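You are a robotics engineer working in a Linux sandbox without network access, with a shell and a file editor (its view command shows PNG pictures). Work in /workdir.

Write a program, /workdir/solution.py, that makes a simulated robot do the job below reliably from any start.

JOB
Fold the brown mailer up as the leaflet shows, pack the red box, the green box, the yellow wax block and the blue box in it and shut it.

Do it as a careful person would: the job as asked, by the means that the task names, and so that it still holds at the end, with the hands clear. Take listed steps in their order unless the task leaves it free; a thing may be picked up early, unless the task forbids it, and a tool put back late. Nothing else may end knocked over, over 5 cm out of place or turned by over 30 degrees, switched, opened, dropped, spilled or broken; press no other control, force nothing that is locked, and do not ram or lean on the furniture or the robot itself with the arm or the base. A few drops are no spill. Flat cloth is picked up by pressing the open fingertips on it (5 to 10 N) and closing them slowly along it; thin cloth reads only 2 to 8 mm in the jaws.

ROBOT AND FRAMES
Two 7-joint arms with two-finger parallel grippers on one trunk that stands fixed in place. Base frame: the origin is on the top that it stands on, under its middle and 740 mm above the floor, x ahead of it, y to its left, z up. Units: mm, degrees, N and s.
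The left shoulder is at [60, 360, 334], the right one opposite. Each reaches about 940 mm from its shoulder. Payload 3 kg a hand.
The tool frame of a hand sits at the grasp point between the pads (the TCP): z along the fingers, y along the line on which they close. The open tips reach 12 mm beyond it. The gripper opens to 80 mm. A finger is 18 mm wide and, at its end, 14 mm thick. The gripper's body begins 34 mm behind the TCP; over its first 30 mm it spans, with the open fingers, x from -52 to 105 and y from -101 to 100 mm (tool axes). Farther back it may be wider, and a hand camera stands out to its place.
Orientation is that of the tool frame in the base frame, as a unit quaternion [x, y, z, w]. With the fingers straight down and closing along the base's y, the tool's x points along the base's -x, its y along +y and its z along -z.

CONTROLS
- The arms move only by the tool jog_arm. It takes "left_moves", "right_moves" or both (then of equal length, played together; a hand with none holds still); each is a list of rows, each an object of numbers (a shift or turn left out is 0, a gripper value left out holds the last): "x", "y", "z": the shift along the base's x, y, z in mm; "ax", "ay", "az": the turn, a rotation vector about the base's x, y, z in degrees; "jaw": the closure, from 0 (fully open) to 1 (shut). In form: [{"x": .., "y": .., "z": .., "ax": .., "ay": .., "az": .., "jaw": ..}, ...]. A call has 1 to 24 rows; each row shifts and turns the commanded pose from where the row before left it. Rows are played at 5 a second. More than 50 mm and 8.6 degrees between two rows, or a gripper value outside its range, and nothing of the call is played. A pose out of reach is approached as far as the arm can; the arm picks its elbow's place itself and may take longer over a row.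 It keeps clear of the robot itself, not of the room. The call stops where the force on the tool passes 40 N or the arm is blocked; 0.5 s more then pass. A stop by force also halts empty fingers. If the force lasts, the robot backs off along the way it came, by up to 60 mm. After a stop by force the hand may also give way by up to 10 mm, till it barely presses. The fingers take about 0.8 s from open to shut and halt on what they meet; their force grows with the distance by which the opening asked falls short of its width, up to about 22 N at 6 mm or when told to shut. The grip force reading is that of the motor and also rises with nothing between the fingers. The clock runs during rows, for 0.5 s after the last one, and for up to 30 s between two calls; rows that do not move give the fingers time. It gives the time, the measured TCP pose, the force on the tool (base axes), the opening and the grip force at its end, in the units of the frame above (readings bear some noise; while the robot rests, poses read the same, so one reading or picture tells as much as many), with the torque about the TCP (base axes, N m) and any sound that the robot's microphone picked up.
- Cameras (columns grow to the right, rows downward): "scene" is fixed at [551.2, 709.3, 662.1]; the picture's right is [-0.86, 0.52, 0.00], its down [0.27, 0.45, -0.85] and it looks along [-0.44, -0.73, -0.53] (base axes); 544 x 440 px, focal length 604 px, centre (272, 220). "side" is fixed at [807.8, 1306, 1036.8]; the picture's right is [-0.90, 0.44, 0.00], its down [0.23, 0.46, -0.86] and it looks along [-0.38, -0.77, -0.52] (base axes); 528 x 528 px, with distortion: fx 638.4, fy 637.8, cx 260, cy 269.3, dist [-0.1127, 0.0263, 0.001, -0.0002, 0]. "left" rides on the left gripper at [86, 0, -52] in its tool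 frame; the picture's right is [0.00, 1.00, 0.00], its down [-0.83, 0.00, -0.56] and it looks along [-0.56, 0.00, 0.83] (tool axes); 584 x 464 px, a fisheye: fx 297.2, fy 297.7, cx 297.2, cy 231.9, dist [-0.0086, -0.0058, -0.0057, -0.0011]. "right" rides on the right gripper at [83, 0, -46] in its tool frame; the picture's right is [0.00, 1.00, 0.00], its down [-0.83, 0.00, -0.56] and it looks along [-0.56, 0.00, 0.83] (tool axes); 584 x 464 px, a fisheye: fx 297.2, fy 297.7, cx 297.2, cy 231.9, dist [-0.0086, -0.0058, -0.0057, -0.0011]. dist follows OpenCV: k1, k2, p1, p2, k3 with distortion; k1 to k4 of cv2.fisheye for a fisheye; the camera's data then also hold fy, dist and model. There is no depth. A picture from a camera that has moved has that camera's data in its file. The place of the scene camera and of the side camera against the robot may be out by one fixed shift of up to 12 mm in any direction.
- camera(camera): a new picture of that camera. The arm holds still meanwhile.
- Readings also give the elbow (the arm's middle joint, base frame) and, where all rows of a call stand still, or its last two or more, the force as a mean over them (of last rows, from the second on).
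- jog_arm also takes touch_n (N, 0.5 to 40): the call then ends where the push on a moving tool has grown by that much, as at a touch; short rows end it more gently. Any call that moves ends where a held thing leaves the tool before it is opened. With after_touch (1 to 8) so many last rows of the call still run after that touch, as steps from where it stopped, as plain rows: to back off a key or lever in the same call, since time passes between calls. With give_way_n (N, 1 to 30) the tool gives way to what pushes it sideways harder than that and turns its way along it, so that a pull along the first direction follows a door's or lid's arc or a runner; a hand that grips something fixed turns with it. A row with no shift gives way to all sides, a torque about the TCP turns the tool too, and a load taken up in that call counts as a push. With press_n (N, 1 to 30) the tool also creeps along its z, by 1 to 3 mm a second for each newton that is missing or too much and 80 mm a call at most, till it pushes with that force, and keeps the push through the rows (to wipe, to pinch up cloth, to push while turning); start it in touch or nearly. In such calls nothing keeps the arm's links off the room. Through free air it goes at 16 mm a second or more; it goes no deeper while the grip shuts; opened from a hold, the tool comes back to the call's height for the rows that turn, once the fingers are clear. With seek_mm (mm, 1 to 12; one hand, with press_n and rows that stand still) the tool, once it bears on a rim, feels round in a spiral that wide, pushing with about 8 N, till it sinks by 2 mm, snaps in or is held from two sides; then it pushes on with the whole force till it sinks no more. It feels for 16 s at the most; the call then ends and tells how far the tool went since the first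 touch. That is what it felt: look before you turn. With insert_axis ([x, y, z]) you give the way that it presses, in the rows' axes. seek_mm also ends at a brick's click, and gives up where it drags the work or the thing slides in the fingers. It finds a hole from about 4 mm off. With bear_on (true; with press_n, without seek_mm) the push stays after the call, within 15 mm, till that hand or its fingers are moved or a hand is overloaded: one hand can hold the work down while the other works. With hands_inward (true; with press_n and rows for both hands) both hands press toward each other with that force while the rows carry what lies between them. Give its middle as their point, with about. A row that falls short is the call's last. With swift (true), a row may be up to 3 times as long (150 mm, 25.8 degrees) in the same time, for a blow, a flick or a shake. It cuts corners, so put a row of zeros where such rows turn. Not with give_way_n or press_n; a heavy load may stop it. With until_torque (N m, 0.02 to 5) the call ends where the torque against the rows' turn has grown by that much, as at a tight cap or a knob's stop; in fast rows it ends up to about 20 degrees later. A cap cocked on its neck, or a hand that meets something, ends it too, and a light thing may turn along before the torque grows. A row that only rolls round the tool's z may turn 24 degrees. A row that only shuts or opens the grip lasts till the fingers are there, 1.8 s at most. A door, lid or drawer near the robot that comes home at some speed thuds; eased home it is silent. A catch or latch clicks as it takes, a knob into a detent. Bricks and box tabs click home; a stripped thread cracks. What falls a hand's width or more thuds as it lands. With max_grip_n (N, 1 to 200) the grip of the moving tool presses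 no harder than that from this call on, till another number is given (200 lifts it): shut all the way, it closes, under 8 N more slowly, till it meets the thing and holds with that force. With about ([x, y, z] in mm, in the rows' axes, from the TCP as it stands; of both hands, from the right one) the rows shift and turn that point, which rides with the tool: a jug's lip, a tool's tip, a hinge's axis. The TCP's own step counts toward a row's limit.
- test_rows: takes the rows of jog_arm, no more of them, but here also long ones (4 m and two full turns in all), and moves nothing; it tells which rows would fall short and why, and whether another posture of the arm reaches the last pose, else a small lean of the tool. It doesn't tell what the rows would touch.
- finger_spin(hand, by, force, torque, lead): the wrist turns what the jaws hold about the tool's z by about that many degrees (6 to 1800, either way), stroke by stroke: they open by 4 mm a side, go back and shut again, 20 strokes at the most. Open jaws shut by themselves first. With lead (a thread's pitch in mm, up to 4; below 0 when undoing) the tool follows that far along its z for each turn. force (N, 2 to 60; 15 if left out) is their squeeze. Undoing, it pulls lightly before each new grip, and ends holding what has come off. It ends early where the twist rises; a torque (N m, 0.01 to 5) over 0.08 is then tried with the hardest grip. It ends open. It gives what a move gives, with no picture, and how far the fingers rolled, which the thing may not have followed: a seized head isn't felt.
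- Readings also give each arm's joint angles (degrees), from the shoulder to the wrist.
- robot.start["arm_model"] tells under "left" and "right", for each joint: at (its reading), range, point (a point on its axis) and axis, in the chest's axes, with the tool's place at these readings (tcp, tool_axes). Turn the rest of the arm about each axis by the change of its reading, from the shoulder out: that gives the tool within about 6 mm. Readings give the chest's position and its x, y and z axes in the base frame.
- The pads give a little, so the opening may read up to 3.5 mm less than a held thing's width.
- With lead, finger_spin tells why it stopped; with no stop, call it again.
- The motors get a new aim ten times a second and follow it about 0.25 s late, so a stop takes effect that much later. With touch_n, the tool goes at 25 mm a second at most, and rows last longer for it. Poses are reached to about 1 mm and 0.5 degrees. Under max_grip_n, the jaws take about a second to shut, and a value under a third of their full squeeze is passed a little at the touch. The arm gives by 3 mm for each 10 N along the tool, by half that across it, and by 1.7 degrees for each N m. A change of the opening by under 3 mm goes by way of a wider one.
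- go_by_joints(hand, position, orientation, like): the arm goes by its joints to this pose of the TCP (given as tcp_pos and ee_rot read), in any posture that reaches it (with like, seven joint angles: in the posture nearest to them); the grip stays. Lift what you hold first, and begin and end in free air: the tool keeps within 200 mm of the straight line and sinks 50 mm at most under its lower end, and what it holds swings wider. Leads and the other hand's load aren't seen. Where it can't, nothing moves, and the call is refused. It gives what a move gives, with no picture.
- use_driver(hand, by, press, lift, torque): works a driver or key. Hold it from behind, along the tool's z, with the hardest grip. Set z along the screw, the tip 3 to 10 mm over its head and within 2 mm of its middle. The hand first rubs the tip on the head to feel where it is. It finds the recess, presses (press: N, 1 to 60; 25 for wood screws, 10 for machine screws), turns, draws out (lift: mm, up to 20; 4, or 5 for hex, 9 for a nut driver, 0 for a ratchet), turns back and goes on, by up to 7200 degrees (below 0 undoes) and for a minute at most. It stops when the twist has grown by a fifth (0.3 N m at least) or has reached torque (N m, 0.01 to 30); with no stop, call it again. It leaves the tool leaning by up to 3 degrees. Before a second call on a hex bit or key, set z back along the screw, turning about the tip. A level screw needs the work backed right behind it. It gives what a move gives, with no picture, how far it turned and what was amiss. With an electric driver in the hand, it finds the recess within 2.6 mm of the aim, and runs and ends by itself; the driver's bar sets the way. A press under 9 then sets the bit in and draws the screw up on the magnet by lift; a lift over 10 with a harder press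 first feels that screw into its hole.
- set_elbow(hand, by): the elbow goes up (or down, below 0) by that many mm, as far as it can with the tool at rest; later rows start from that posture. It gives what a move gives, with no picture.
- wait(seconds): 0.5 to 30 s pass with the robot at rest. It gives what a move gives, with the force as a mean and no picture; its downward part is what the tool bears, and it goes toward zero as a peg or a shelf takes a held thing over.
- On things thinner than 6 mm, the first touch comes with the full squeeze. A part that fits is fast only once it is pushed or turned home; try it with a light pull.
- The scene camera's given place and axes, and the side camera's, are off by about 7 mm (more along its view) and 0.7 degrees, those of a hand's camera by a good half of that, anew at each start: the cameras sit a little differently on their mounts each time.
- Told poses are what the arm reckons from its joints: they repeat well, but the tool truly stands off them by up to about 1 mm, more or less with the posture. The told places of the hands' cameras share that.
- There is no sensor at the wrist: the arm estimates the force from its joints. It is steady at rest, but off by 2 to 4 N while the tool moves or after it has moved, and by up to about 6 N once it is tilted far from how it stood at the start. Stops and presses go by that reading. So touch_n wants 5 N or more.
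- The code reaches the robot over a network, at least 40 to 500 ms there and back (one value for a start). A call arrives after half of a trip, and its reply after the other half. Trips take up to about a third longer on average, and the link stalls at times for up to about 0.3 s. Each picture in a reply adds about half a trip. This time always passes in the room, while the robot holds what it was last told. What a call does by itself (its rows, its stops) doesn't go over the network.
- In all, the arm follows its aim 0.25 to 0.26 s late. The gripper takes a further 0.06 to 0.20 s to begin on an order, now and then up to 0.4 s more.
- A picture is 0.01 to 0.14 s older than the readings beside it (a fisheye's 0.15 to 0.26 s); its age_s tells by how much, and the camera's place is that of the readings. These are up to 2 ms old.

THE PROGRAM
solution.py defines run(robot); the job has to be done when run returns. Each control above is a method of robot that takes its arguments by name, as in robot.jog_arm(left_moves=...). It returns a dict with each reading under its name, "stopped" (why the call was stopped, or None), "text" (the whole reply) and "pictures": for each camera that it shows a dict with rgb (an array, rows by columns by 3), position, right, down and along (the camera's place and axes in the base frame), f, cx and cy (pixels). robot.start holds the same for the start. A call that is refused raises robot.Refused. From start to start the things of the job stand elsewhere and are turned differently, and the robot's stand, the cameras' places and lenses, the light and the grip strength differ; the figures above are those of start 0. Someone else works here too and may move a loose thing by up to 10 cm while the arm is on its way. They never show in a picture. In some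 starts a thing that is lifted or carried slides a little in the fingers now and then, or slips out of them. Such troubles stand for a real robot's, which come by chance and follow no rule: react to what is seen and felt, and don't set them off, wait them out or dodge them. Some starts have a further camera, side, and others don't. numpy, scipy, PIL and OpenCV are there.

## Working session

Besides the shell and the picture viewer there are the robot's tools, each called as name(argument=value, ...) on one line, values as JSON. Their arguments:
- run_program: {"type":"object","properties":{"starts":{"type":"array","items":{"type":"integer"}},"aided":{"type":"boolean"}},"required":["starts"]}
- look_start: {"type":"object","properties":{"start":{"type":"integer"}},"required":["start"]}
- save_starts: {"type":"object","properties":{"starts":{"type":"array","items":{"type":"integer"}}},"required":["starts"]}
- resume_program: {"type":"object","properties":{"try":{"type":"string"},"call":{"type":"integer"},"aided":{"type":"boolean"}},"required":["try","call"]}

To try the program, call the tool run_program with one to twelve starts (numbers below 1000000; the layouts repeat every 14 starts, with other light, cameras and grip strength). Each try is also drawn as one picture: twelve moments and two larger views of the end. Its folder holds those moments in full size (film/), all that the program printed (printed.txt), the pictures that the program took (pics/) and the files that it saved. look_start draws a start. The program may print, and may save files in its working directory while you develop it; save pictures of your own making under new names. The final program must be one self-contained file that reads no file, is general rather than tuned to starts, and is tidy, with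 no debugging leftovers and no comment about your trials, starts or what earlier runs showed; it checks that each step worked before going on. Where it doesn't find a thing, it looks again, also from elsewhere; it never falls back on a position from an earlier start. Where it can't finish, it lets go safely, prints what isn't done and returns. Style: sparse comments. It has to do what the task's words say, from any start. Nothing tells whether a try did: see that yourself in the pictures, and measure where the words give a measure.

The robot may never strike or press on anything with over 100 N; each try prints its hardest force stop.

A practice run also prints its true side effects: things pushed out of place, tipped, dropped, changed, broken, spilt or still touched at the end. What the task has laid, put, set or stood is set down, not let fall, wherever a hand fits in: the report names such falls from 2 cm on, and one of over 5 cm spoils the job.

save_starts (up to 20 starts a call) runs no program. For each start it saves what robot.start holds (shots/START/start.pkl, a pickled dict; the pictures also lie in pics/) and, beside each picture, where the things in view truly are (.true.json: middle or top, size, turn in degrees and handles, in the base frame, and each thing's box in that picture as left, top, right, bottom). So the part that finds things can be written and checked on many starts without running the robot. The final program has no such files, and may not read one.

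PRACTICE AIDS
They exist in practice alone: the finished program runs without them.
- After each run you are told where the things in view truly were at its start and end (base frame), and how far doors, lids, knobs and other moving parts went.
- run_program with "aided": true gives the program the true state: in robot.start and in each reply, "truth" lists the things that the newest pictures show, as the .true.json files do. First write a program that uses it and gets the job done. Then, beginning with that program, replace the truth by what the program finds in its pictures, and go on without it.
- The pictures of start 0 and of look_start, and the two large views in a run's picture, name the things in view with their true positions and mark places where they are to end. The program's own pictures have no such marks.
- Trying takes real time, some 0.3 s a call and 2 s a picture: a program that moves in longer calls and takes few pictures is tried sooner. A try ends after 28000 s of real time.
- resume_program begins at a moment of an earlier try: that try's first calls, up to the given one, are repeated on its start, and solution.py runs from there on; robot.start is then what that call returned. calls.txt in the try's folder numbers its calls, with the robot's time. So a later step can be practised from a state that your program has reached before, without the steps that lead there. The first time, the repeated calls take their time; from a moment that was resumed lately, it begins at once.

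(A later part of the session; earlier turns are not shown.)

```bash
cd /workdir && cat strokes.py
```

```text
from sight import *


# ---------------------------------------------------------------- strokes

# Paths of the hands in the mailer's frame, as lists of (position, rotation, opening).
FRONT, BACK = vec(0, -HALF_V, CARD / 2), vec(0, HALF_V, CARD / 2)
UPRIGHT, HELD, TUCKED, WINGS_IN, PALM = 89, 86, 106, 149, 33
PINCHED = {"front": {"front": HELD}, "tuck": {"back": 94, "lid": -4, "tuck": 0}}
SLOTS = {"red box": (-43, -43), "green box": (-1, -27), "yellow wax block": (14, 10), "blue box": (47, 47)}

FRONT_LIFT = [(0, 0, -0.7, 0), (0, 0, 0.6, 6), (10, 0, 0, 7), (20, 0, 0, 7.5), (30, 0, 0, 7.5), (40, 0, 0, 7),
              (50, 0, 0, 6.5)]
FRONT_PUSH = [(28, 28, 10, 6), (45, 28, 14, 5), (60, 26, 14, 4), (75, 24, 13, 2), (90, 24, 11, 0), (105, 27, 10, 0),
              (120, 30, 9, 0), (135, 30, 9, 0), (149, 30, 9, 0)]
FRONT_SCOOP = [(-8, 45, 12, -14), (-8, 45, 12, 2), (10, 40, 12, 4)]
FRONT_CATCH = [(12, 25, 4, -12), (12, 25, 4, 4)]
LID_LIFT = [(0, 0, -0.7, 0), (0, 0, 0.6, 5), (4, 0, 0, 5.5), (10, 0, 0, 6), (20, 0, 0, 6), (30, 4, 0, 6),
            (40, 9, 0, 7), (50, 14, 0, 8), (60, 19, 0, 9), (68, 24, 0, 9)]
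LID_SCOOP = [(-6, 270, 45), (-6, 218, 45), (15, 214, 48), (30, 212, 50), (45, 212, 50), (60, 212, 52), (75, 213, 56)]
LID_PUSH = [(90, 213, 60), (101, 213, 64)]
BACK_PUSH = [(90, 212, 64), (78, 212, 64), (73, 139, 64), (65, 91, 64), (57, 62, 63), (57, 55, 62), (75, 55, 60),
             (95, 55, 60), (115, 55, 60), (135.5, 55, 60)]
LID_LEAVE = [(91, 62, 60), (78, 122, 64), (72, 215, 64), (66, 285, 50)]
SIDE_LIFT = [(2, 0, 8, 0), (2, 0, 8, 5), (7, 0, 8, 5)] + [(a, a / 10, 8, 5) for a in range(14, 99, 12)]
EAR_FRONT = [(a, 43, 30, 0, 0, 60) for a in (-20, 10, 40, 70, 95, 120, 140)]
EAR_BACK = [(-14, 54, 20, 20, 18, 0), (0, 49, 20, 20, 18, 0), (25, 48, 20, 18, 10, 0), (50, 48, 24, 15, 2, 0),
            (75, 46, 32, 10, 0, 10), (100, 45, 34, 8, 0, 30), (125, 43, 35, 8, 0, 50), (150, 42, 35, 8, 4, 60)]
ROLL_UP = [(28, 5, 1, 56, 0, 8, 48), (44, 6, 2, 48, 0, 8, 48), (58, 14, 8, 48, 0, 8, 48), (76, 18, 10, 45, 0, 8, 48),
           (90, 26, 10, 44, 0, 10, 48), (90, 42, 14, 44, 0, 12, 48)]
ROLL_IN = [(90, 60, 14, 44, 0, 12, 48), (90, 76, 13, 44, 0, 12, 46), (90, 88, 22, 34, 0, 12, 46),
           (90, 94, 32, 34, 0, 12, 42), (90, 97, 48, 37, -6, 12, 34), (90, 97, 62, 39, -12, 12, 30)]
WING = [(0, 0, 0, 0, 0), (0, 0, 0, 0, 0), (20, 20, 0, 0, 0), (40, 40, 0, 0, 0), (60, 60, 0, 0, 0), (66, 50, 15, 0.2, 0),
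        (78, 28, 35, 0.6, 0), (98, 0, 45, 1, 0)] + [(98, 0, 45, 1, f) for f in (0.01, 0.2, 0.4, 0.6, 0.8, 1)]


def heading(a):
    return vec(cos(a), sin(a), 0)


def raised(pose, by):
    return pose[0] + by * UP, pose[1], pose[2]


def moved(path, by):
    return [(p + by, R, g) for p, R, g in path]


def from_above(path, by):
    return [raised(path[0], by)] + path


def sided(path, side):
    """A path on the +u side, mirrored for the other one."""
    m = vec(side, 1, 1)
    return [(p * m, R * np.outer(m, vec(1, side, 1)), g) for p, R, g in path]


def pressing(u, v, R):
    """The open fingertips come down on the flat card."""
    below = -R[2, 2] * TIP + abs(R[2, 0]) * 9 + abs(R[2, 1]) * 48
    return from_above([(vec(u, v, CARD - 1.5 + below), R, 80)], 90)


def pinching(panel, u, camera):
    if panel == "tuck":
        return vec(u, HALF_V - 4, 231), hand(camera), 0
    return vec(u, -HALF_V - 3.4, 46 + abs(u) / 18), turn(0, 90 - HELD) @ hand(camera, u / 8, 0), 0


def leading(grip, places):
    return [Mailer(*place).path([pinching(*grip)])[0] for place in places]


def flap_path(crease, out, length, table, gap):
    """Carries a flap on the fingers' flank; rows are angle, lean, overlap and squeeze."""
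    o, path = heading(out), []

    def ray(a):
        return cos(a) * o + sin(a) * UP

    for angle, lean, overlap, squeeze in table:
        edge = crease + (length - squeeze) * ray(angle) + CARD / 2 * ray(angle - 90)
        corner = edge - overlap * ray(max(angle, 90 - lean))
        path.append((corner + TIP * ray(90 - lean) + 9 * ray(-lean), hand(out + 180, lean, out), gap))
    return path


def edge_lift(path, out):
    return [moved(path, 8 * heading(out) + z * UP)[0] for z in (60, 3)] + path


def pokes(u, table):
    """The fingertips behind the back wall and lid; rows are angle, radius and lean."""
    return [(vec(u, HALF_V + radius * cos(angle), radius * sin(angle)) - hand(-90, lean, 90) @ vec(9, 0, TIP),
             hand(-90, lean, 90), 40) for angle, radius, lean in table]


def lid_catch(u, chord):
    """Takes up a lid that already slopes."""
    rows = [(chord - 1, 14, 12, -10), (chord - 1, 14, 12, 4)]
    rows += [row for row in ((45, 26, 14, 5), (60, 42, 22, 4), (75, 54, 30, 2)) if row[0] > chord + 3]
    return flap_path(BACK + (u, 0, 0), 90, 243.5, rows, 40)


def ear_path(end, side, wall):
    """The inner finger sweeps an ear round; rows are angle, radius, height, two leans and opening."""
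    e, path = (1 if end == "back" else -1), []
    for angle, radius, height, lean, forward, gap in EAR_BACK if end == "back" else EAR_FRONT:
        H, n = turn(0, forward) @ hand(-90, lean, 0), heading(-e * (angle + 90))
        tip = vec(99.5, e * HALF_V, height) + radius * heading(-e * angle)
        tip -= n * (CARD / 2 + 9 * abs(n @ H[:, 0]) + 6 * abs(n @ H[:, 1]))
        tip[1] += e * 42 * cos(wall) / sin(wall) * np.interp(angle, (0, 50), (1, 0))
        path.append((tip - (6 + gap / 2) * H[:, 1] - TIP * H[:, 2], H, gap))
    lead = [vec(22, -25, 45), vec(22, 0, 0)] if end == "back" else [vec(0, 0, 50)]
    return sided([moved(path, by)[0] for by in lead] + path + path[-2:-5:-1] + [raised(path[-4], 70)], side)


def side_lift(side):
    path = flap_path(vec(side * HALF_U, -34, 9), 90 - 90 * side, 134, SIDE_LIFT, 0)
    return edge_lift([(p, R @ turn(2, 180), g) for p, R, g in path], 90 - 90 * side)


def roll_path(side, table):
    """The inner finger rolls the side flap over; rows are its three bends, where it bears, leans and opening."""
    path = []
    for outer, rim, inner, reach, lean, forward, gap in table:
        R, t = Mailer(0, 0, 0, {("outer", 1): outer, ("rim", 1): rim, ("inner", 1): inner}).frames()["inner", 1]
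        H, bend = turn(0, forward) @ hand(-90, lean, 0), outer + rim + inner + lean
        if bend < 90:
            corner = t + R @ vec(234.5, 0, -CARD / 2) + (61.5 - reach) * H[:, 2]
        else:
            corner = t + R @ vec(173 + reach, 0, -CARD / 2)
        path.append((corner - (13 * (bend < 180) + gap / 2) * H[:, 1] - TIP * H[:, 2], H, gap))
    return sided(path, side)


def hook_path(box):
    """One finger draws the lid forward by its wing till the back wall stands upright."""
    H, path, now = hand(0, 15, -90), [], box.angles["back"]
    for back, behind, above in ((now, 22, 70), (now, 22, 0), (max(now, 80), 0, 0), (UPRIGHT, 0, 0)):
        edge = box.put((0, 0, 0)).bent({"back": back, "lid": box.angles["lid"] + 2}).point(("wing", 1), 126, 231)
        path.append((edge + vec(9, behind + 3, above) - H @ vec(0, -40, TIP - 24), H, 80))
    return path


def backstop(lean):
    return [(vec(u, -10, z), hand(180, lean, -90), 60) for u, z in ((-125, 100), (-125, 45), (-115, 45))]


def picking(block, camera, lean):
    """The open hand comes down over a good, leaning along it."""
    R = hand(block.yaw + camera, lean, block.yaw)
    return [(block.middle + block.size[2] / 2 * UP - above * R[:, 2], R, block.size[1] + 18) for above in (90, 30)]


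def packing(u):
    return [(vec(u, 3, z), hand(-90), 0) for z in (105, 42)]


def lid_frame(box, slope):
    """The lid's hinge and axes (across, out of its back, along it) when it points `slope` degrees up from the back."""
    back = box.angles["back"]
    return vec(0, HALF_V + 63 * cos(back), CARD / 2 + 63 * sin(back)), turn(0, slope - 90)


def tuck_point(box, slope, bend, along, out=0.0):
    hinge, L = lid_frame(box, slope)
    return hinge + L @ (123.5 * UP + turn(0, bend) @ vec(0, out, along))


def tuck_twist(box, camera):
    """Pinches the tuck flap and starts its crease."""
    slope, bend = box.angles["back"] + box.angles["lid"], box.angles["tuck"]
    return [(tuck_point(box, slope + more, b, along), turn(0, slope + more + b - 90) @ hand(camera), gap)
            for more, b, along, gap in ((0, bend, 100, 60), (0, bend, 44, 60), (0, bend, 44, 0), (0, bend, 44, 0),
                                        (2, 28, 44, 0), (4, 55, 44, 0), (2, 28, 44, 0), (2, 28, 44, 60),
                                        (2, 28, 95, 60))]


def tuck_push(box, camera):
    """The underside of the hand pushes the tuck flap's edge toward the lid's hinge."""
    slope, bend, path = box.angles["back"] + box.angles["lid"], box.angles["tuck"], []
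    for b, above in [(bend, 30), (bend, 4)] + [(b, 0) for b in np.linspace(bend, TUCKED, 6)[1:]]:
        H = hand(camera, max(slope + 0.3 * b - 93, slope + b - 176), -90)
        edge = tuck_point(box, slope, b, 57, CARD / 2)
        path.append((edge + above * UP - H @ vec(0, -58 * cos(camera), -PALM), H, 0))
    return path


def wing_path(box, side):
    """Twists a wing in, goes on pushing it with the rear finger and carries the lid down by it."""
    start, path = box.angles["back"] + box.angles["lid"], []
    for bend, twist, gap, level, down in WING:
        hinge, L = lid_frame(box, start + down * (WINGS_IN - start))
        H = turn(0, level * -22 + (1 - level) * (start - 90)) @ hand(-twist, 25 - 3 * level, -twist)
        corner = hinge + L @ (vec(92, 0, 86) + 33 * heading(-bend) + CARD / 2 * heading(90 - bend) * (gap > 0))
        path.append((corner - 5 * (down > 0) * UP - H @ vec(-9, -gap / 2, TIP), H, gap))
    p, H, _ = path[0]
    return sided([(p - 60 * H[:, 2], H, 50), (p, H, 50)] + path, side)


def closing_path(box, camera):
    """One finger on the lid and one on the tuck flap lead that down behind the front wall."""
    now = box.angles["back"] + box.angles["lid"], box.angles["tuck"]
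    path = []
    for slope, bend in [*np.linspace(now, (140, 70), 3), (147, 104), (155, 106), (163, 104), (168, 0), (176, 0)]:
        hinge, L = lid_frame(box, slope)
        rear = hinge + L @ vec(0, CARD / 2, 70)
        span = rear - tuck_point(box, slope, bend, 30, CARD / 2) if bend else vec(0, 80, 0)
        H = turn(0, np.degrees(np.arctan2(span[2], span[1]))) @ hand(camera)
        path.append((rear - span / 2 - TIP * H[:, 2], H, np.linalg.norm(span)))
    return moved(path[:1], -60 * path[0][1][:, 2]) + path


class Station:
    """A step's needs: the states that the mailer goes through, and scenes of (arm, path) played one after the other."""

    def __init__(self, box, scenes, states=({},), borne=(), overhanging=()):
        self.boxes, self.scenes = [box.bent(state) for state in states], scenes
        self.borne, self.overhanging = borne, overhanging

    def room(self, place, enough=-20):
        """The least room that the card and the arms have with the mailer at this place."""
        box = self.boxes[0].put(place)
        least = min([state.put(place).room() + 6 for state in self.boxes]
                    + [Bench.edge + 8 - box.at(*point)[0] for point in self.borne]
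                    + [box.at(*point)[0] - Bench.edge for point in self.overhanging])
        things = cKDTree(box.cloud()) if least > enough and len(self.boxes) == 1 else None
        for scene in self.scenes:
            others = None
            for arm, path in scene:
                ways = postures(arm, box.path(path), others, things) if least > enough else []
                if not ways:
                    return -99
                least, (c, r, _) = min(least, ways[0][0]), body(arm, ways[0][1][-1:], 3)
                others = c[0], r
        return least

    def best(self, wish, swing):
        """A roomy place near the wish, and its room."""
        def cost(shift):
            return np.linalg.norm(shift * (1, 1, 2.5)) / 20

        def better(best, shift):
            enough = best[0] + cost(shift)
            room = min(14, self.room(wish + shift, enough)) if enough < 14 else -99
            return (room - cost(shift), shift) if room > enough else best

        best = reduce(better, sorted(np.mgrid[-60:46:15, -45:76:15, -swing:swing + 1:6].reshape(3, -1).T, key=cost), (-20, 0 * UP))
        for step in (8, 8, 4, 4):
            best = reduce(better, best[1] + step * vec((1, 0, 0), (-1, 0, 0), (0, 1, 0), (0, -1, 0)), best)
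        if best[0] + cost(best[1]) <= 0:
            raise Failed("there is no room to work on the mailer")
        return wish + best[1], best[0] + cost(best[1])
```

```bash
cd /workdir && cat job.py
```

```text
from strokes import *


# ---------------------------------------------------------------- the job

class Job:
    def __init__(self, robot):
        self.arms, self.box, self.goods = Arms(robot), None, {}
        self.mounts, self.grips, self.doubts = [np.zeros(6), np.zeros(6)], {}, []

    # ---- looking

    def views(self, *arms):
        self.arms.wait(0.5)
        parts = self.arms.balls(NEAR), self.arms.balls(FAR), (TRUNK_BALLS[:, :3], TRUNK_BALLS[:, 3])
        balls = [np.concatenate(part) for part in zip(*parts)]
        return [View(self.arms.picture(arm), self.mounts[arm], balls) for arm in arms or (NEAR, FAR)]

    def look(self, bends=()):
        """Checks the mailer's place and bends, of which the given ones are new."""
        self.box = self.box.bent(dict(bends))
        box = recognise(self.box, self.views(), self.doubts)
        if box is None:
            raise Failed("the mailer isn't seen where it should be")
        self.box = box

    def overview(self, x):
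        for arm in (NEAR, FAR):
            self.go(arm, [(vec(x, 190 if arm == FAR else -190, 400), hand(0), 80)])
        return self.views()

    def survey(self):
        """Finds the mailer and what bounds the work, and sets the hand cameras true on the flat blank."""
        self.arms.together([[raised(pose, 410 - pose[0][2])] for pose in self.arms.aim], speed=200)
        for x in (340, 340, 280, 280):
            views = self.overview(x)
            self.box = recognise(Mailer(130, -160, 90), views, reach=140, swing=180)
            if self.box:
                break
            self.arms.mirror()
        else:
            raise Failed("the mailer isn't found")
        survey_bench(views)
        for arm, headings in ((NEAR, (0, 60, 180)), (FAR, (0, 90, 180))):
            self.stand_by(1 - arm)
            for a in headings:
                self.go(arm, *([(vec(*p) + 50 * heading(a), hand(a), 80)]
                               for p in ((170, -130, 220), (200, -90, 240), (230, -60, 260), (260, -60, 320))))
                views += self.views(arm)
        self.box = refine(self.box, views, (5, 4, 3, 3, 2, 2, 1.5, 1, 1), 0.1, self.mounts)
        if support(self.box, views)[1] < 0.6:
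            self.mounts = [np.zeros(6), np.zeros(6)]
            raise Failed("the pictures of the mailer don't agree")
        self.box.place[2] = wrap(self.box.place[2])
        self.note_goods(views[:2])
        survey_board(views[FAR], self.goods)

    def note_goods(self, views, names=GOODS):
        for name in names:
            self.goods[name] = max((find_good(view, name) for view in views), key=lambda option: option[0])[1]

    def find_mailer(self):
        """Looks for the mailer afresh, from above."""
        for x in (340, 280, 400):
            box = recognise(self.box, self.overview(x), self.doubts, 126, 45)
            if box:
                self.box = box
                return
        raise Failed("the mailer isn't found")

    # ---- moving about

    def go(self, arm, *paths, sweeping=False):
        self.arms.things = cKDTree(self.box.cloud()) if self.box else None
        return self.arms.approach(arm, *paths, sweeping=sweeping)

    def approach(self, arm, *paths, sweeping=False):
        """Brings the hand to the start of one of the mailer's paths, and looks again unless that is held."""
        path = paths[self.go(arm, *map(self.box.path, paths), sweeping=sweeping)]
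        if not (self.grips or self.arms.pressing):
            self.confirm()
        return self.box.path(path)

    def confirm(self):
        was = self.box.place
        self.look()
        if np.linalg.norm((self.box.place - was) * (1, 1, 2)) > 15:
            raise Failed("the mailer has moved")

    def stand_by(self, arm):
        pose = (vec(370, 300, 290), hand(60, 15, 60), 60) if arm == FAR else (vec(370, -520, 300), hand(-65, 15, -65), 60)
        if np.linalg.norm(self.arms.aim[arm][0] - pose[0]) > 5:
            self.go(arm, [pose])

    def descend(self, arm, pose, slow):
        self.arms.move(arm, [raised(pose, slow + 6), raised(pose, slow)], speed=150)
        self.arms.move(arm, [pose], speed=7, jolts=2)

    def hold(self, path, force):
        self.descend(FAR, self.approach(FAR, path)[1], 5)
        self.arms.press(FAR, force)

    def lift(self, arm, by=120):
        self.arms.move(arm, [raised(self.arms.aim[arm], by)], speed=150, undo=False)
        if self.arms.pressing.pop(arm, None):
            self.arms.aim[arm] = (*self.arms.pose(arm), self.arms.aim[arm][2])

    def release(self, arm, by=100):
        self.arms.shift(arm, 0 * UP, max(60, self.arms.aim[arm][2]), max_grip_n=200)
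        self.grips.pop(arm, None)
        self.lift(arm, by)

    def withdraw(self):
        """Opens both hands and takes them up, the higher one first."""
        for arm in sorted((NEAR, FAR), key=lambda arm: -self.arms.aim[arm][0][2]):
            try:
                self.release(arm, np.clip(340 - self.arms.aim[arm][0][2], 0, 110))
            except Failed as why:
                print(f"While withdrawing, {why}.")

    # ---- moving the mailer

    def drag(self, goal):
        """One stroke that slides the flat mailer under the fingertips, which slip as they go."""
        shift, yaw = (goal - self.box.place) * (1, 1, 0), self.box.place[2]
        shift = unit(shift) * min(130, np.linalg.norm(shift) * 1.3) @ turn(2, yaw)
        if self.box.chord() > 3:
            spots = [(u, 40, hand(-90, 10, 90)) for u in (0, -12, -24, 12)]
        else:
            spots = [(0, v, hand(a - yaw, 10, 40 - yaw)) for v in ((115, 60) if sin(yaw) < 0 else (0, -35, -95)) for a in (40, 220)]
        self.stand_by(NEAR)
        strokes = [moved(pressing(*spot), -UP) for spot in spots]
        path = self.approach(FAR, *(stroke + moved(stroke[::-1], shift) for stroke in strokes))
        self.descend(FAR, path[1], 6)
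        self.arms.move(FAR, path[2:3], speed=16, jolts=8, undo=False)
        self.lift(FAR, 100)
        self.look()

    def pinch(self, arm, grips, places):
        """Pinches the front wall or the tuck flap, which sets it upright; returns the places that it can be led to."""
        panel = grips[0][0]

        def taking(grip):
            p, R, _ = pinching(*grip)
            edge = self.box.local(self.box.point(panel, p[0], -112 if panel == "front" else 300))
            return self.box.path([(edge + 60 * UP, R, 60), (edge, R, 60), (p, R, 30), (p, R, 0), (p, R, 0)])

        options = [(grip, part) for part in (places, places[:len(places) * 2 // 3 + 1]) for grip in grips]
        grip, part = options[self.go(arm, *(taking(grip) + leading(grip, part) for grip, part in options), sweeping=True)]
        self.confirm()
        self.arms.move(arm, taking(grip))
        if not 0.3 < self.arms.gap(arm) < 8:
            raise Failed("the mailer wasn't gripped")
        self.grips[arm], self.box = grip, self.box.bent(PINCHED[panel])
        return part

    def steer(self, goal, handle, holder, grip):
        """Leads the mailer toward the goal by the handle, and lets go unless that is the holder's wanted grip."""
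        free = {panel: self.box.angles[panel] for panel in PINCHED[handle]}
        places = self.box.bent(PINCHED[handle]).way(goal)
        if not self.grips:
            short = grip and abs(goal[2] - self.box.place[2]) < 45
            arm, grips = (holder, [grip]) if short else (FAR, [(handle, u, a) for u in (-25, 25) for a in (0, 180)])
            self.stand_by(1 - arm)
            places = self.pinch(arm, grips, places)
        (arm, held), = self.grips.items()
        self.stand_by(1 - arm)
        self.arms.move(arm, leading(held, places), speed=70, spin=35 if handle == "front" else 20, jolts=2)
        self.box = self.box.put(places[-1])
        if (arm, held) != (holder, grip):
            self.release(arm)
        self.look({} if self.grips else free)

    def bring(self, wish, station, holder=None, grip=None, near=20):
        """Slides the mailer to a good place near the wish; the holder, if any, is left with that grip on it."""
        handle = "front" if self.box.angles["front"] > 50 else "tuck" if self.box.angles["back"] > 58 else None
        wish = vec(*wish[:2], wish[2] if handle else self.box.place[2])
        if np.abs(wish - self.box.place).max() < near and station.room(self.box.place) > 10:
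            goal, room = self.box.place, 10
        else:
            goal, room = station.best(wish, 30 if handle else 0)
        for _ in range(9):
            there = np.abs(goal - self.box.place).max() < near and station.room(self.box.place) > min(6, room / 2)
            if there and self.grips == ({holder: grip} if grip else {}):
                return
            if handle:
                self.steer(goal, handle, holder, grip)
            else:
                self.drag(goal)
        raise Failed("the mailer doesn't slide into place")

    def present(self, side, wish, paths, scenes=(), borne=()):
        """Has one arm hold the front wall while the other can follow the paths on that side; returns that one."""
        worker, grip = FAR if side > 0 else NEAR, ("front", -70 * side, 90 + 90 * side)
        holding = 1 - worker, from_above([pinching(*grip)], 70)
        station = Station(self.box, [[holding, (worker, path)] for path in paths] + list(scenes), [PINCHED["front"]], borne)
        self.bring(wish, station, 1 - worker, grip, 60)
        return worker

    # ---- folding

    def expect(self, panel, least, most=180):
        if not least <= self.box.angles[panel] <= most:
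            name = panel if isinstance(panel, str) else panel[0]
            raise Failed(f"the {name} panel is bent by {self.box.angles[panel]:.0f} degrees")

    def crease(self, arm, path, seconds, flat=True):
        """Feels for the bench and a flap's edge, lifts the flap by that edge and lets it spring back."""
        above, beside, *path = self.box.path(path)
        out = unit((beside[0] - path[0][0]) * (1, 1, 0))
        self.arms.move(arm, [above])
        self.descend(arm, beside, 2)
        if flat:
            self.arms.shift(arm, -10 * UP, speed=7, jolts=2, touch_n=6)
            path = moved(path, UP * (self.arms.pose(arm)[0][2] + 0.9 - path[0][0][2]))
        if self.arms.move(arm, moved(path[:1], 8 * out) + moved(path[:1], -8 * out), speed=7, jolts=2, touch_n=5):
            raise Failed("an edge of the mailer wasn't felt")
        path = moved(path, out * ((self.arms.pose(arm)[0] - path[0][0]) @ out))
        self.arms.move(arm, [raised(path[0], -1.3), path[1]], speed=8, jolts=2)
        self.arms.move(arm, path[2:], speed=20, jolts=3)
        self.arms.wait(seconds)
        self.arms.move(arm, moved(path[-1:], 8 * out + 12 * UP) + moved(path[-1:], 40 * out + 15 * UP))

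    def front_wall(self):
        overhangs = Bench.edge < 340
        hold = pressing(80, 10, hand(-90, 12, 90))
        lift = [] if overhangs else edge_lift(flap_path(FRONT - (16, 0, 0), -90, 62.5, FRONT_LIFT, 70), -90)
        rows = (FRONT_SCOOP if overhangs else FRONT_CATCH) + FRONT_PUSH
        push = from_above(flap_path(FRONT - (56, 0, 0), -90, 62.5, rows, 70), 70 if overhangs else 15)
        push += push[-2:-7:-1] + moved(push[-6:-5], vec(0, -25, 70))
        station = Station(self.box, [[(FAR, hold), (NEAR, lift + push)]], [{}, {"front": 90}, {"front": 145}],
                          overhanging=[(u, -108, 0) for u in (-100, -10) if overhangs])
        self.bring((Bench.edge - 62, -165, 90) if overhangs else (215, -165, 102), station, near=12)
        self.hold(hold, 20)
        self.approach(NEAR, lift + push)
        for _ in range(3 if lift else 0):
            if self.box.angles["front"] < 15:
                self.crease(NEAR, lift, 2)
                self.look({"front": 22})
        self.expect("front", 15 if lift else -5)
        path = self.box.path(push)
        self.arms.move(NEAR, path[:2])
        self.arms.move(NEAR, path[2:-6], speed=35, jolts=3)
        self.arms.wait(15)
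        self.arms.move(NEAR, path[-6:], speed=80)
        self.lift(FAR)
        self.look({"front": 87, ("front ear", 1): -10, ("front ear", -1): -10})
        self.expect("front", 78)

    def start_lid(self):
        """Lifts a lid that lies on the bench, so that it keeps a slope."""
        hold = pressing(0, 38, hand(-90, 6, 90))
        lift = edge_lift(flap_path(BACK - (25, 0, 0), 90, 243.5, LID_LIFT, 40), 90)
        self.bring((85, -155, -90), Station(self.box, [[(FAR, hold), (NEAR, lift)]], [{}, {"back": 20}, {"back": 50}]), near=12)
        self.hold(hold, 18)
        self.approach(NEAR, lift)
        self.crease(NEAR, lift, 10)
        self.look({"back": 26, "lid": 4})

    def back_wall(self):
        overhangs = Bench.edge < 340
        if not overhangs and self.box.chord() < 5:
            self.start_lid()
        hold = pressing(-15, -40, hand(-90, 12, -90)) if overhangs else pressing(0, -34, hand(-90, 3, -90))
        up = (pokes(-25, LID_SCOOP) if overhangs else lid_catch(-25, self.box.chord())) + pokes(-25, LID_PUSH)
        up, push, leave = from_above(up, 80 if overhangs else 30), pokes(-25, BACK_PUSH), pokes(-25, LID_LEAVE)
        station = Station(self.box, [[(FAR, hold), (NEAR, up + push + leave)]], [{}, {"back": 45}, {"back": 135, "lid": -30}],
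                          overhanging=[(u, 270, 0) for u in (-60, 10) if overhangs])
        self.bring((225, -130, 222) if overhangs else (140, -160, -90), station, near=12)
        self.hold(hold, 18)
        path = self.approach(NEAR, up + push + leave, sweeping=True)
        self.arms.move(NEAR, path[:len(up)], speed=70, jolts=3)
        self.arms.wait(5)
        self.arms.move(NEAR, self.box.path(push), speed=45, jolts=3)
        self.arms.wait(15)
        self.arms.move(NEAR, self.box.path(leave))
        self.lift(FAR)
        self.look({"back": 75, "lid": -12})
        self.expect("back", 62)

    def ears(self, side):
        paths = {(end + " ear", side): ear_path(end, side, wall) for end, wall in (("front", HELD), ("back", self.box.angles["back"]))}
        arm = self.present(side, (280, -180, 94) if side > 0 else (250, -60, 108), paths.values())
        for ear, path in paths.items():
            if self.box.angles[ear] < 70:
                path = self.approach(arm, path)
                self.arms.move(arm, path[:-4], speed=60, jolts=2)
                self.arms.wait(5)
                self.arms.move(arm, path[-4:])
                self.look({ear: 83})
                self.expect(ear, 70)

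    def side_wall(self, side):
        path = side_lift(side)
        arm = self.present(side, (280, -180, 94) if side > 0 else (260, -105, 112), [path])
        self.approach(arm, path)
        heel = vec(-side * (HALF_U if self.box.angles["outer", -side] > 10 else 236), 0, 0)
        (p, R, g), tilt = pinching(*self.grips[1 - arm]), turn(1, -side * np.degrees(12 / (236 + abs(heel[0]))))
        level = self.arms.aim[1 - arm]
        self.arms.move(1 - arm, self.box.path([(heel + tilt @ (p - heel), tilt @ R, g)]))
        try:
            self.crease(arm, path, 6, flat=False)
        finally:
            self.arms.move(1 - arm, [level], speed=15)
        self.look({("outer", side): 48, ("rim", side): 6})
        self.expect(("outer", side), 36)

    def first_roll(self):
        roll, hook = from_above(roll_path(-1, ROLL_UP + ROLL_IN), 55), hook_path(self.box)
        self.present(-1, (260, -105, 112), [roll], [[(FAR, hook), (NEAR, roll)]], [(-HALF_U, 0, 0)])
        self.roll_up(NEAR, -1)
        self.release(FAR, 110)
        self.arms.move(FAR, self.approach(FAR, hook), speed=60)
        self.look({"back": 85})
        self.roll_in(NEAR, -1)
        self.arms.shift(FAR, 20 * heading(self.box.place[2] + 90))
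        self.lift(FAR, 70)
        self.check_roll(-1)

    def second_roll(self):
        roll = from_above(roll_path(1, ROLL_UP + ROLL_IN), 55)
        self.bring((280, -90, 100), Station(self.box, [[(NEAR, backstop(10)), (FAR, roll)]], borne=[(HALF_U, 0, 0)]), near=60)
        self.stand_by(FAR)
        self.arms.move(NEAR, self.approach(NEAR, backstop(10), backstop(18)))
        self.roll_up(FAR, 1)
        self.arms.shift(NEAR, -15 * heading(self.box.place[2]))
        self.look()
        self.roll_in(FAR, 1)
        self.lift(NEAR)
        self.check_roll(1)

    def roll_up(self, arm, side):
        path = self.approach(arm, from_above(roll_path(side, ROLL_UP + ROLL_IN), 55))
        self.arms.move(arm, path[:len(ROLL_UP) + 1], speed=50, jolts=2)
        self.box = self.box.bent({(panel, side): bend for panel, bend in
                                  (("outer", 90), ("rim", 45), ("inner", 12), ("front ear", 90), ("back ear", 90))})

    def roll_in(self, arm, side):
        """Rolls the inner wall down, then pinches both walls and rocks them till the tabs click."""
        self.arms.heard = ""
        self.arms.move(arm, self.box.path(roll_path(side, ROLL_IN)), speed=25)
        self.arms.shift(arm, 0 * UP, 0)
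        for lean in (1, -16, 1, -20, 1, -20):
            R = self.box.path(sided([(UP, turn(0, 12) @ hand(-90, lean, 0), 0)], side))[0][1]
            self.arms.move(arm, [(self.arms.aim[arm][0], R, 0)], spin=12)
            if "click" in self.arms.heard:
                break
        self.release(arm, 70)

    def check_roll(self, side):
        self.look({("outer", side): 90, ("rim", side): 80, ("inner", side): 100})
        if "click" not in self.arms.heard:
            raise Failed("the tabs didn't click")

    # ---- packing

    def turn_round(self):
        box, bent = self.box, self.box.bent({"tuck": 60})
        scenes = [[(NEAR, packing(-43) + packing(47))], [(NEAR, wing_path(bent, 1)), (FAR, wing_path(bent, -1))]]
        self.bring((235, -42, -80), Station(box, scenes, borne=[(0, 70, 0)]))

    def hover(self, name):
        """Brings the open hand over the good and returns its path down, or None if that lies in the mailer."""
        grasps = [(camera, lean) for lean in (0, -10, 10, -20) for camera in (180, 0)]
        for vantage in ((170, 160), (170, 160), (260, 40), (260, -140), (120, 200), (260, 200)):
            block = self.goods[name]
            if block is None:
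                self.go(NEAR, *([(vec(*vantage, 300), hand(a), 80)] for a in (0, -45, 45)))
            else:
                grasp = grasps[self.go(NEAR, *(picking(block, *grasp) for grasp in grasps))]
            self.note_goods(self.views(NEAR), [name])
            now = self.goods[name]
            if now and self.inside(now):
                return None
            if block and now:
                now.yaw = block.yaw + wrap(now.yaw - block.yaw, 180)
                if np.linalg.norm(now.middle - block.middle) < 22 and abs(now.yaw - block.yaw) < 12:
                    return picking(now, *grasp)
        raise Failed(f"the {name} isn't found")

    def inside(self, block):
        u, v, z = self.box.local(block.middle)
        return abs(u) < 85 and abs(v) < 55 and z < 50

    def pack(self, name):
        self.go(FAR, [(vec(70, 735, 190), hand(270), 80)])
        pick = self.hover(name)
        if pick is None:
            return
        width, (first, last) = self.goods[name].size[1], SLOTS[name]
        self.arms.move(NEAR, pick + moved(pick[1:], 29 * pick[1][1][:, 2]), speed=120)
        self.arms.shift(NEAR, 0 * UP, 0, max_grip_n=15)
        self.arms.shift(NEAR, 90 * UP)
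        self.check_held(name)
        path = self.approach(NEAR, packing(first))
        self.check_held(name)
        self.arms.move(NEAR, path, speed=70)
        self.arms.shift(NEAR, -14 * UP, speed=7, touch_n=6)
        self.arms.shift(NEAR, 2 * UP)
        self.arms.shift(NEAR, (last - first) * heading(self.box.place[2]), speed=25)
        self.arms.shift(NEAR, 0 * UP, width + 5, max_grip_n=200)
        self.lift(NEAR, 110)
        self.note_goods(self.views(NEAR), [name])
        if not (self.goods[name] and self.inside(self.goods[name])):
            raise Failed(f"the {name} isn't seen in the mailer")

    def check_held(self, name):
        if abs(self.arms.gap(NEAR) - self.goods[name].size[1]) > 6:
            self.goods[name] = None
            raise Failed(f"the {name} isn't in the hand")

    # ---- shutting

    def bend_tuck(self):
        if self.box.angles["tuck"] < 18:
            path = self.approach(NEAR, *(tuck_twist(self.box, camera) for camera in (0, 180)))
            self.arms.move(NEAR, path[:6], speed=60, spin=25)
            self.arms.wait(3)
            self.arms.move(NEAR, path[6:], speed=80)
            self.look({"tuck": 27})
            self.expect("tuck", 18)
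        path = self.approach(NEAR, *(tuck_push(self.box, camera) for camera in (0, 180)))
        self.arms.move(NEAR, path, speed=30)
        self.arms.wait(6)
        self.arms.move(NEAR, path[-2::-1], speed=60)
        self.look({"tuck": 60})
        self.expect("tuck", 50)

    def wings_in(self):
        paths = [self.approach(arm, wing_path(self.box, side)) for arm, side in ((NEAR, 1), (FAR, -1))]
        self.arms.together(paths)
        self.arms.wait(10)
        away = 40 * heading(self.box.place[2] + 90) + 110 * UP
        self.arms.together([[(p + 25 * R[:, 0] + by, R, g) for by in (20 * UP, away)] for p, R, g in self.arms.aim], speed=100)
        self.look({("wing", 1): 80, ("wing", -1): 80, "lid": 25, "back": 90})
        for side in (1, -1):
            self.expect(("wing", side), 70)

    def shut(self):
        self.stand_by(FAR)
        path = self.approach(NEAR, *(closing_path(self.box, camera) for camera in (180, 0)))
        self.arms.move(NEAR, path, speed=30, jolts=2)
        self.arms.shift(NEAR, -14 * UP, speed=6, touch_n=15)
        self.arms.wait(10)
        self.lift(NEAR)
        self.look({"lid": 90, "tuck": 89, ("wing", 1): 89, ("wing", -1): 89})
        self.expect("lid", 84)

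    # ---- the whole

    def steps(self):
        """Each step's name, its action, and the panels that it bends."""
        lid, wings = ["back", "lid"], [("wing", 1), ("wing", -1)]
        walls = [("raising the front wall", self.front_wall, ["front"]), ("raising the back wall", self.back_wall, lid)]
        steps = walls if self.box is None or sin(self.box.place[2]) > 0 else walls[::-1]
        for s in (1, -1):
            steps += [("folding a pair of ears in", partial(self.ears, s), [("front ear", s), ("back ear", s)]),
                      ("raising a side wall", partial(self.side_wall, s), [("outer", s)])]
        steps += [("rolling a side wall in", roll, [("outer", s), ("rim", s), ("inner", s)])
                  for s, roll in ((-1, self.first_roll), (1, self.second_roll))]
        steps += [("turning the mailer for packing", self.turn_round, [])]
        steps += [(f"packing the {name}", partial(self.pack, name), []) for name in GOODS]
        return steps + [("bending the tuck flap", self.bend_tuck, ["tuck"]), ("bending the wings in", self.wings_in, ["lid"] + wings),
                        ("shutting the lid", self.shut, ["lid", "tuck"])]

    def achieve(self, name, action, doubts):
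        self.doubts = doubts
        for tries_left in (3, 2, 1, 0):
            try:
                return action()
            except Failed as why:
                if not tries_left:
                    raise
                print(f"While {name}, {why}; trying again.")
                self.withdraw()
                if action != self.survey:
                    self.find_mailer()

    def work(self):
        steps = self.steps()
        try:
            self.achieve("surveying the bench", self.survey, [])
            steps = self.steps()
            while steps:
                self.achieve(*steps[0])
                del steps[0]
            print("The mailer is folded, packed and shut.")
        except (Failed, self.arms.robot.Refused) as why:
            print(f"Stopped: {why}. Not done: {', '.join(dict.fromkeys(step[0] for step in steps))}.")
        self.withdraw()


def run(robot):
    Job(robot).work()
```

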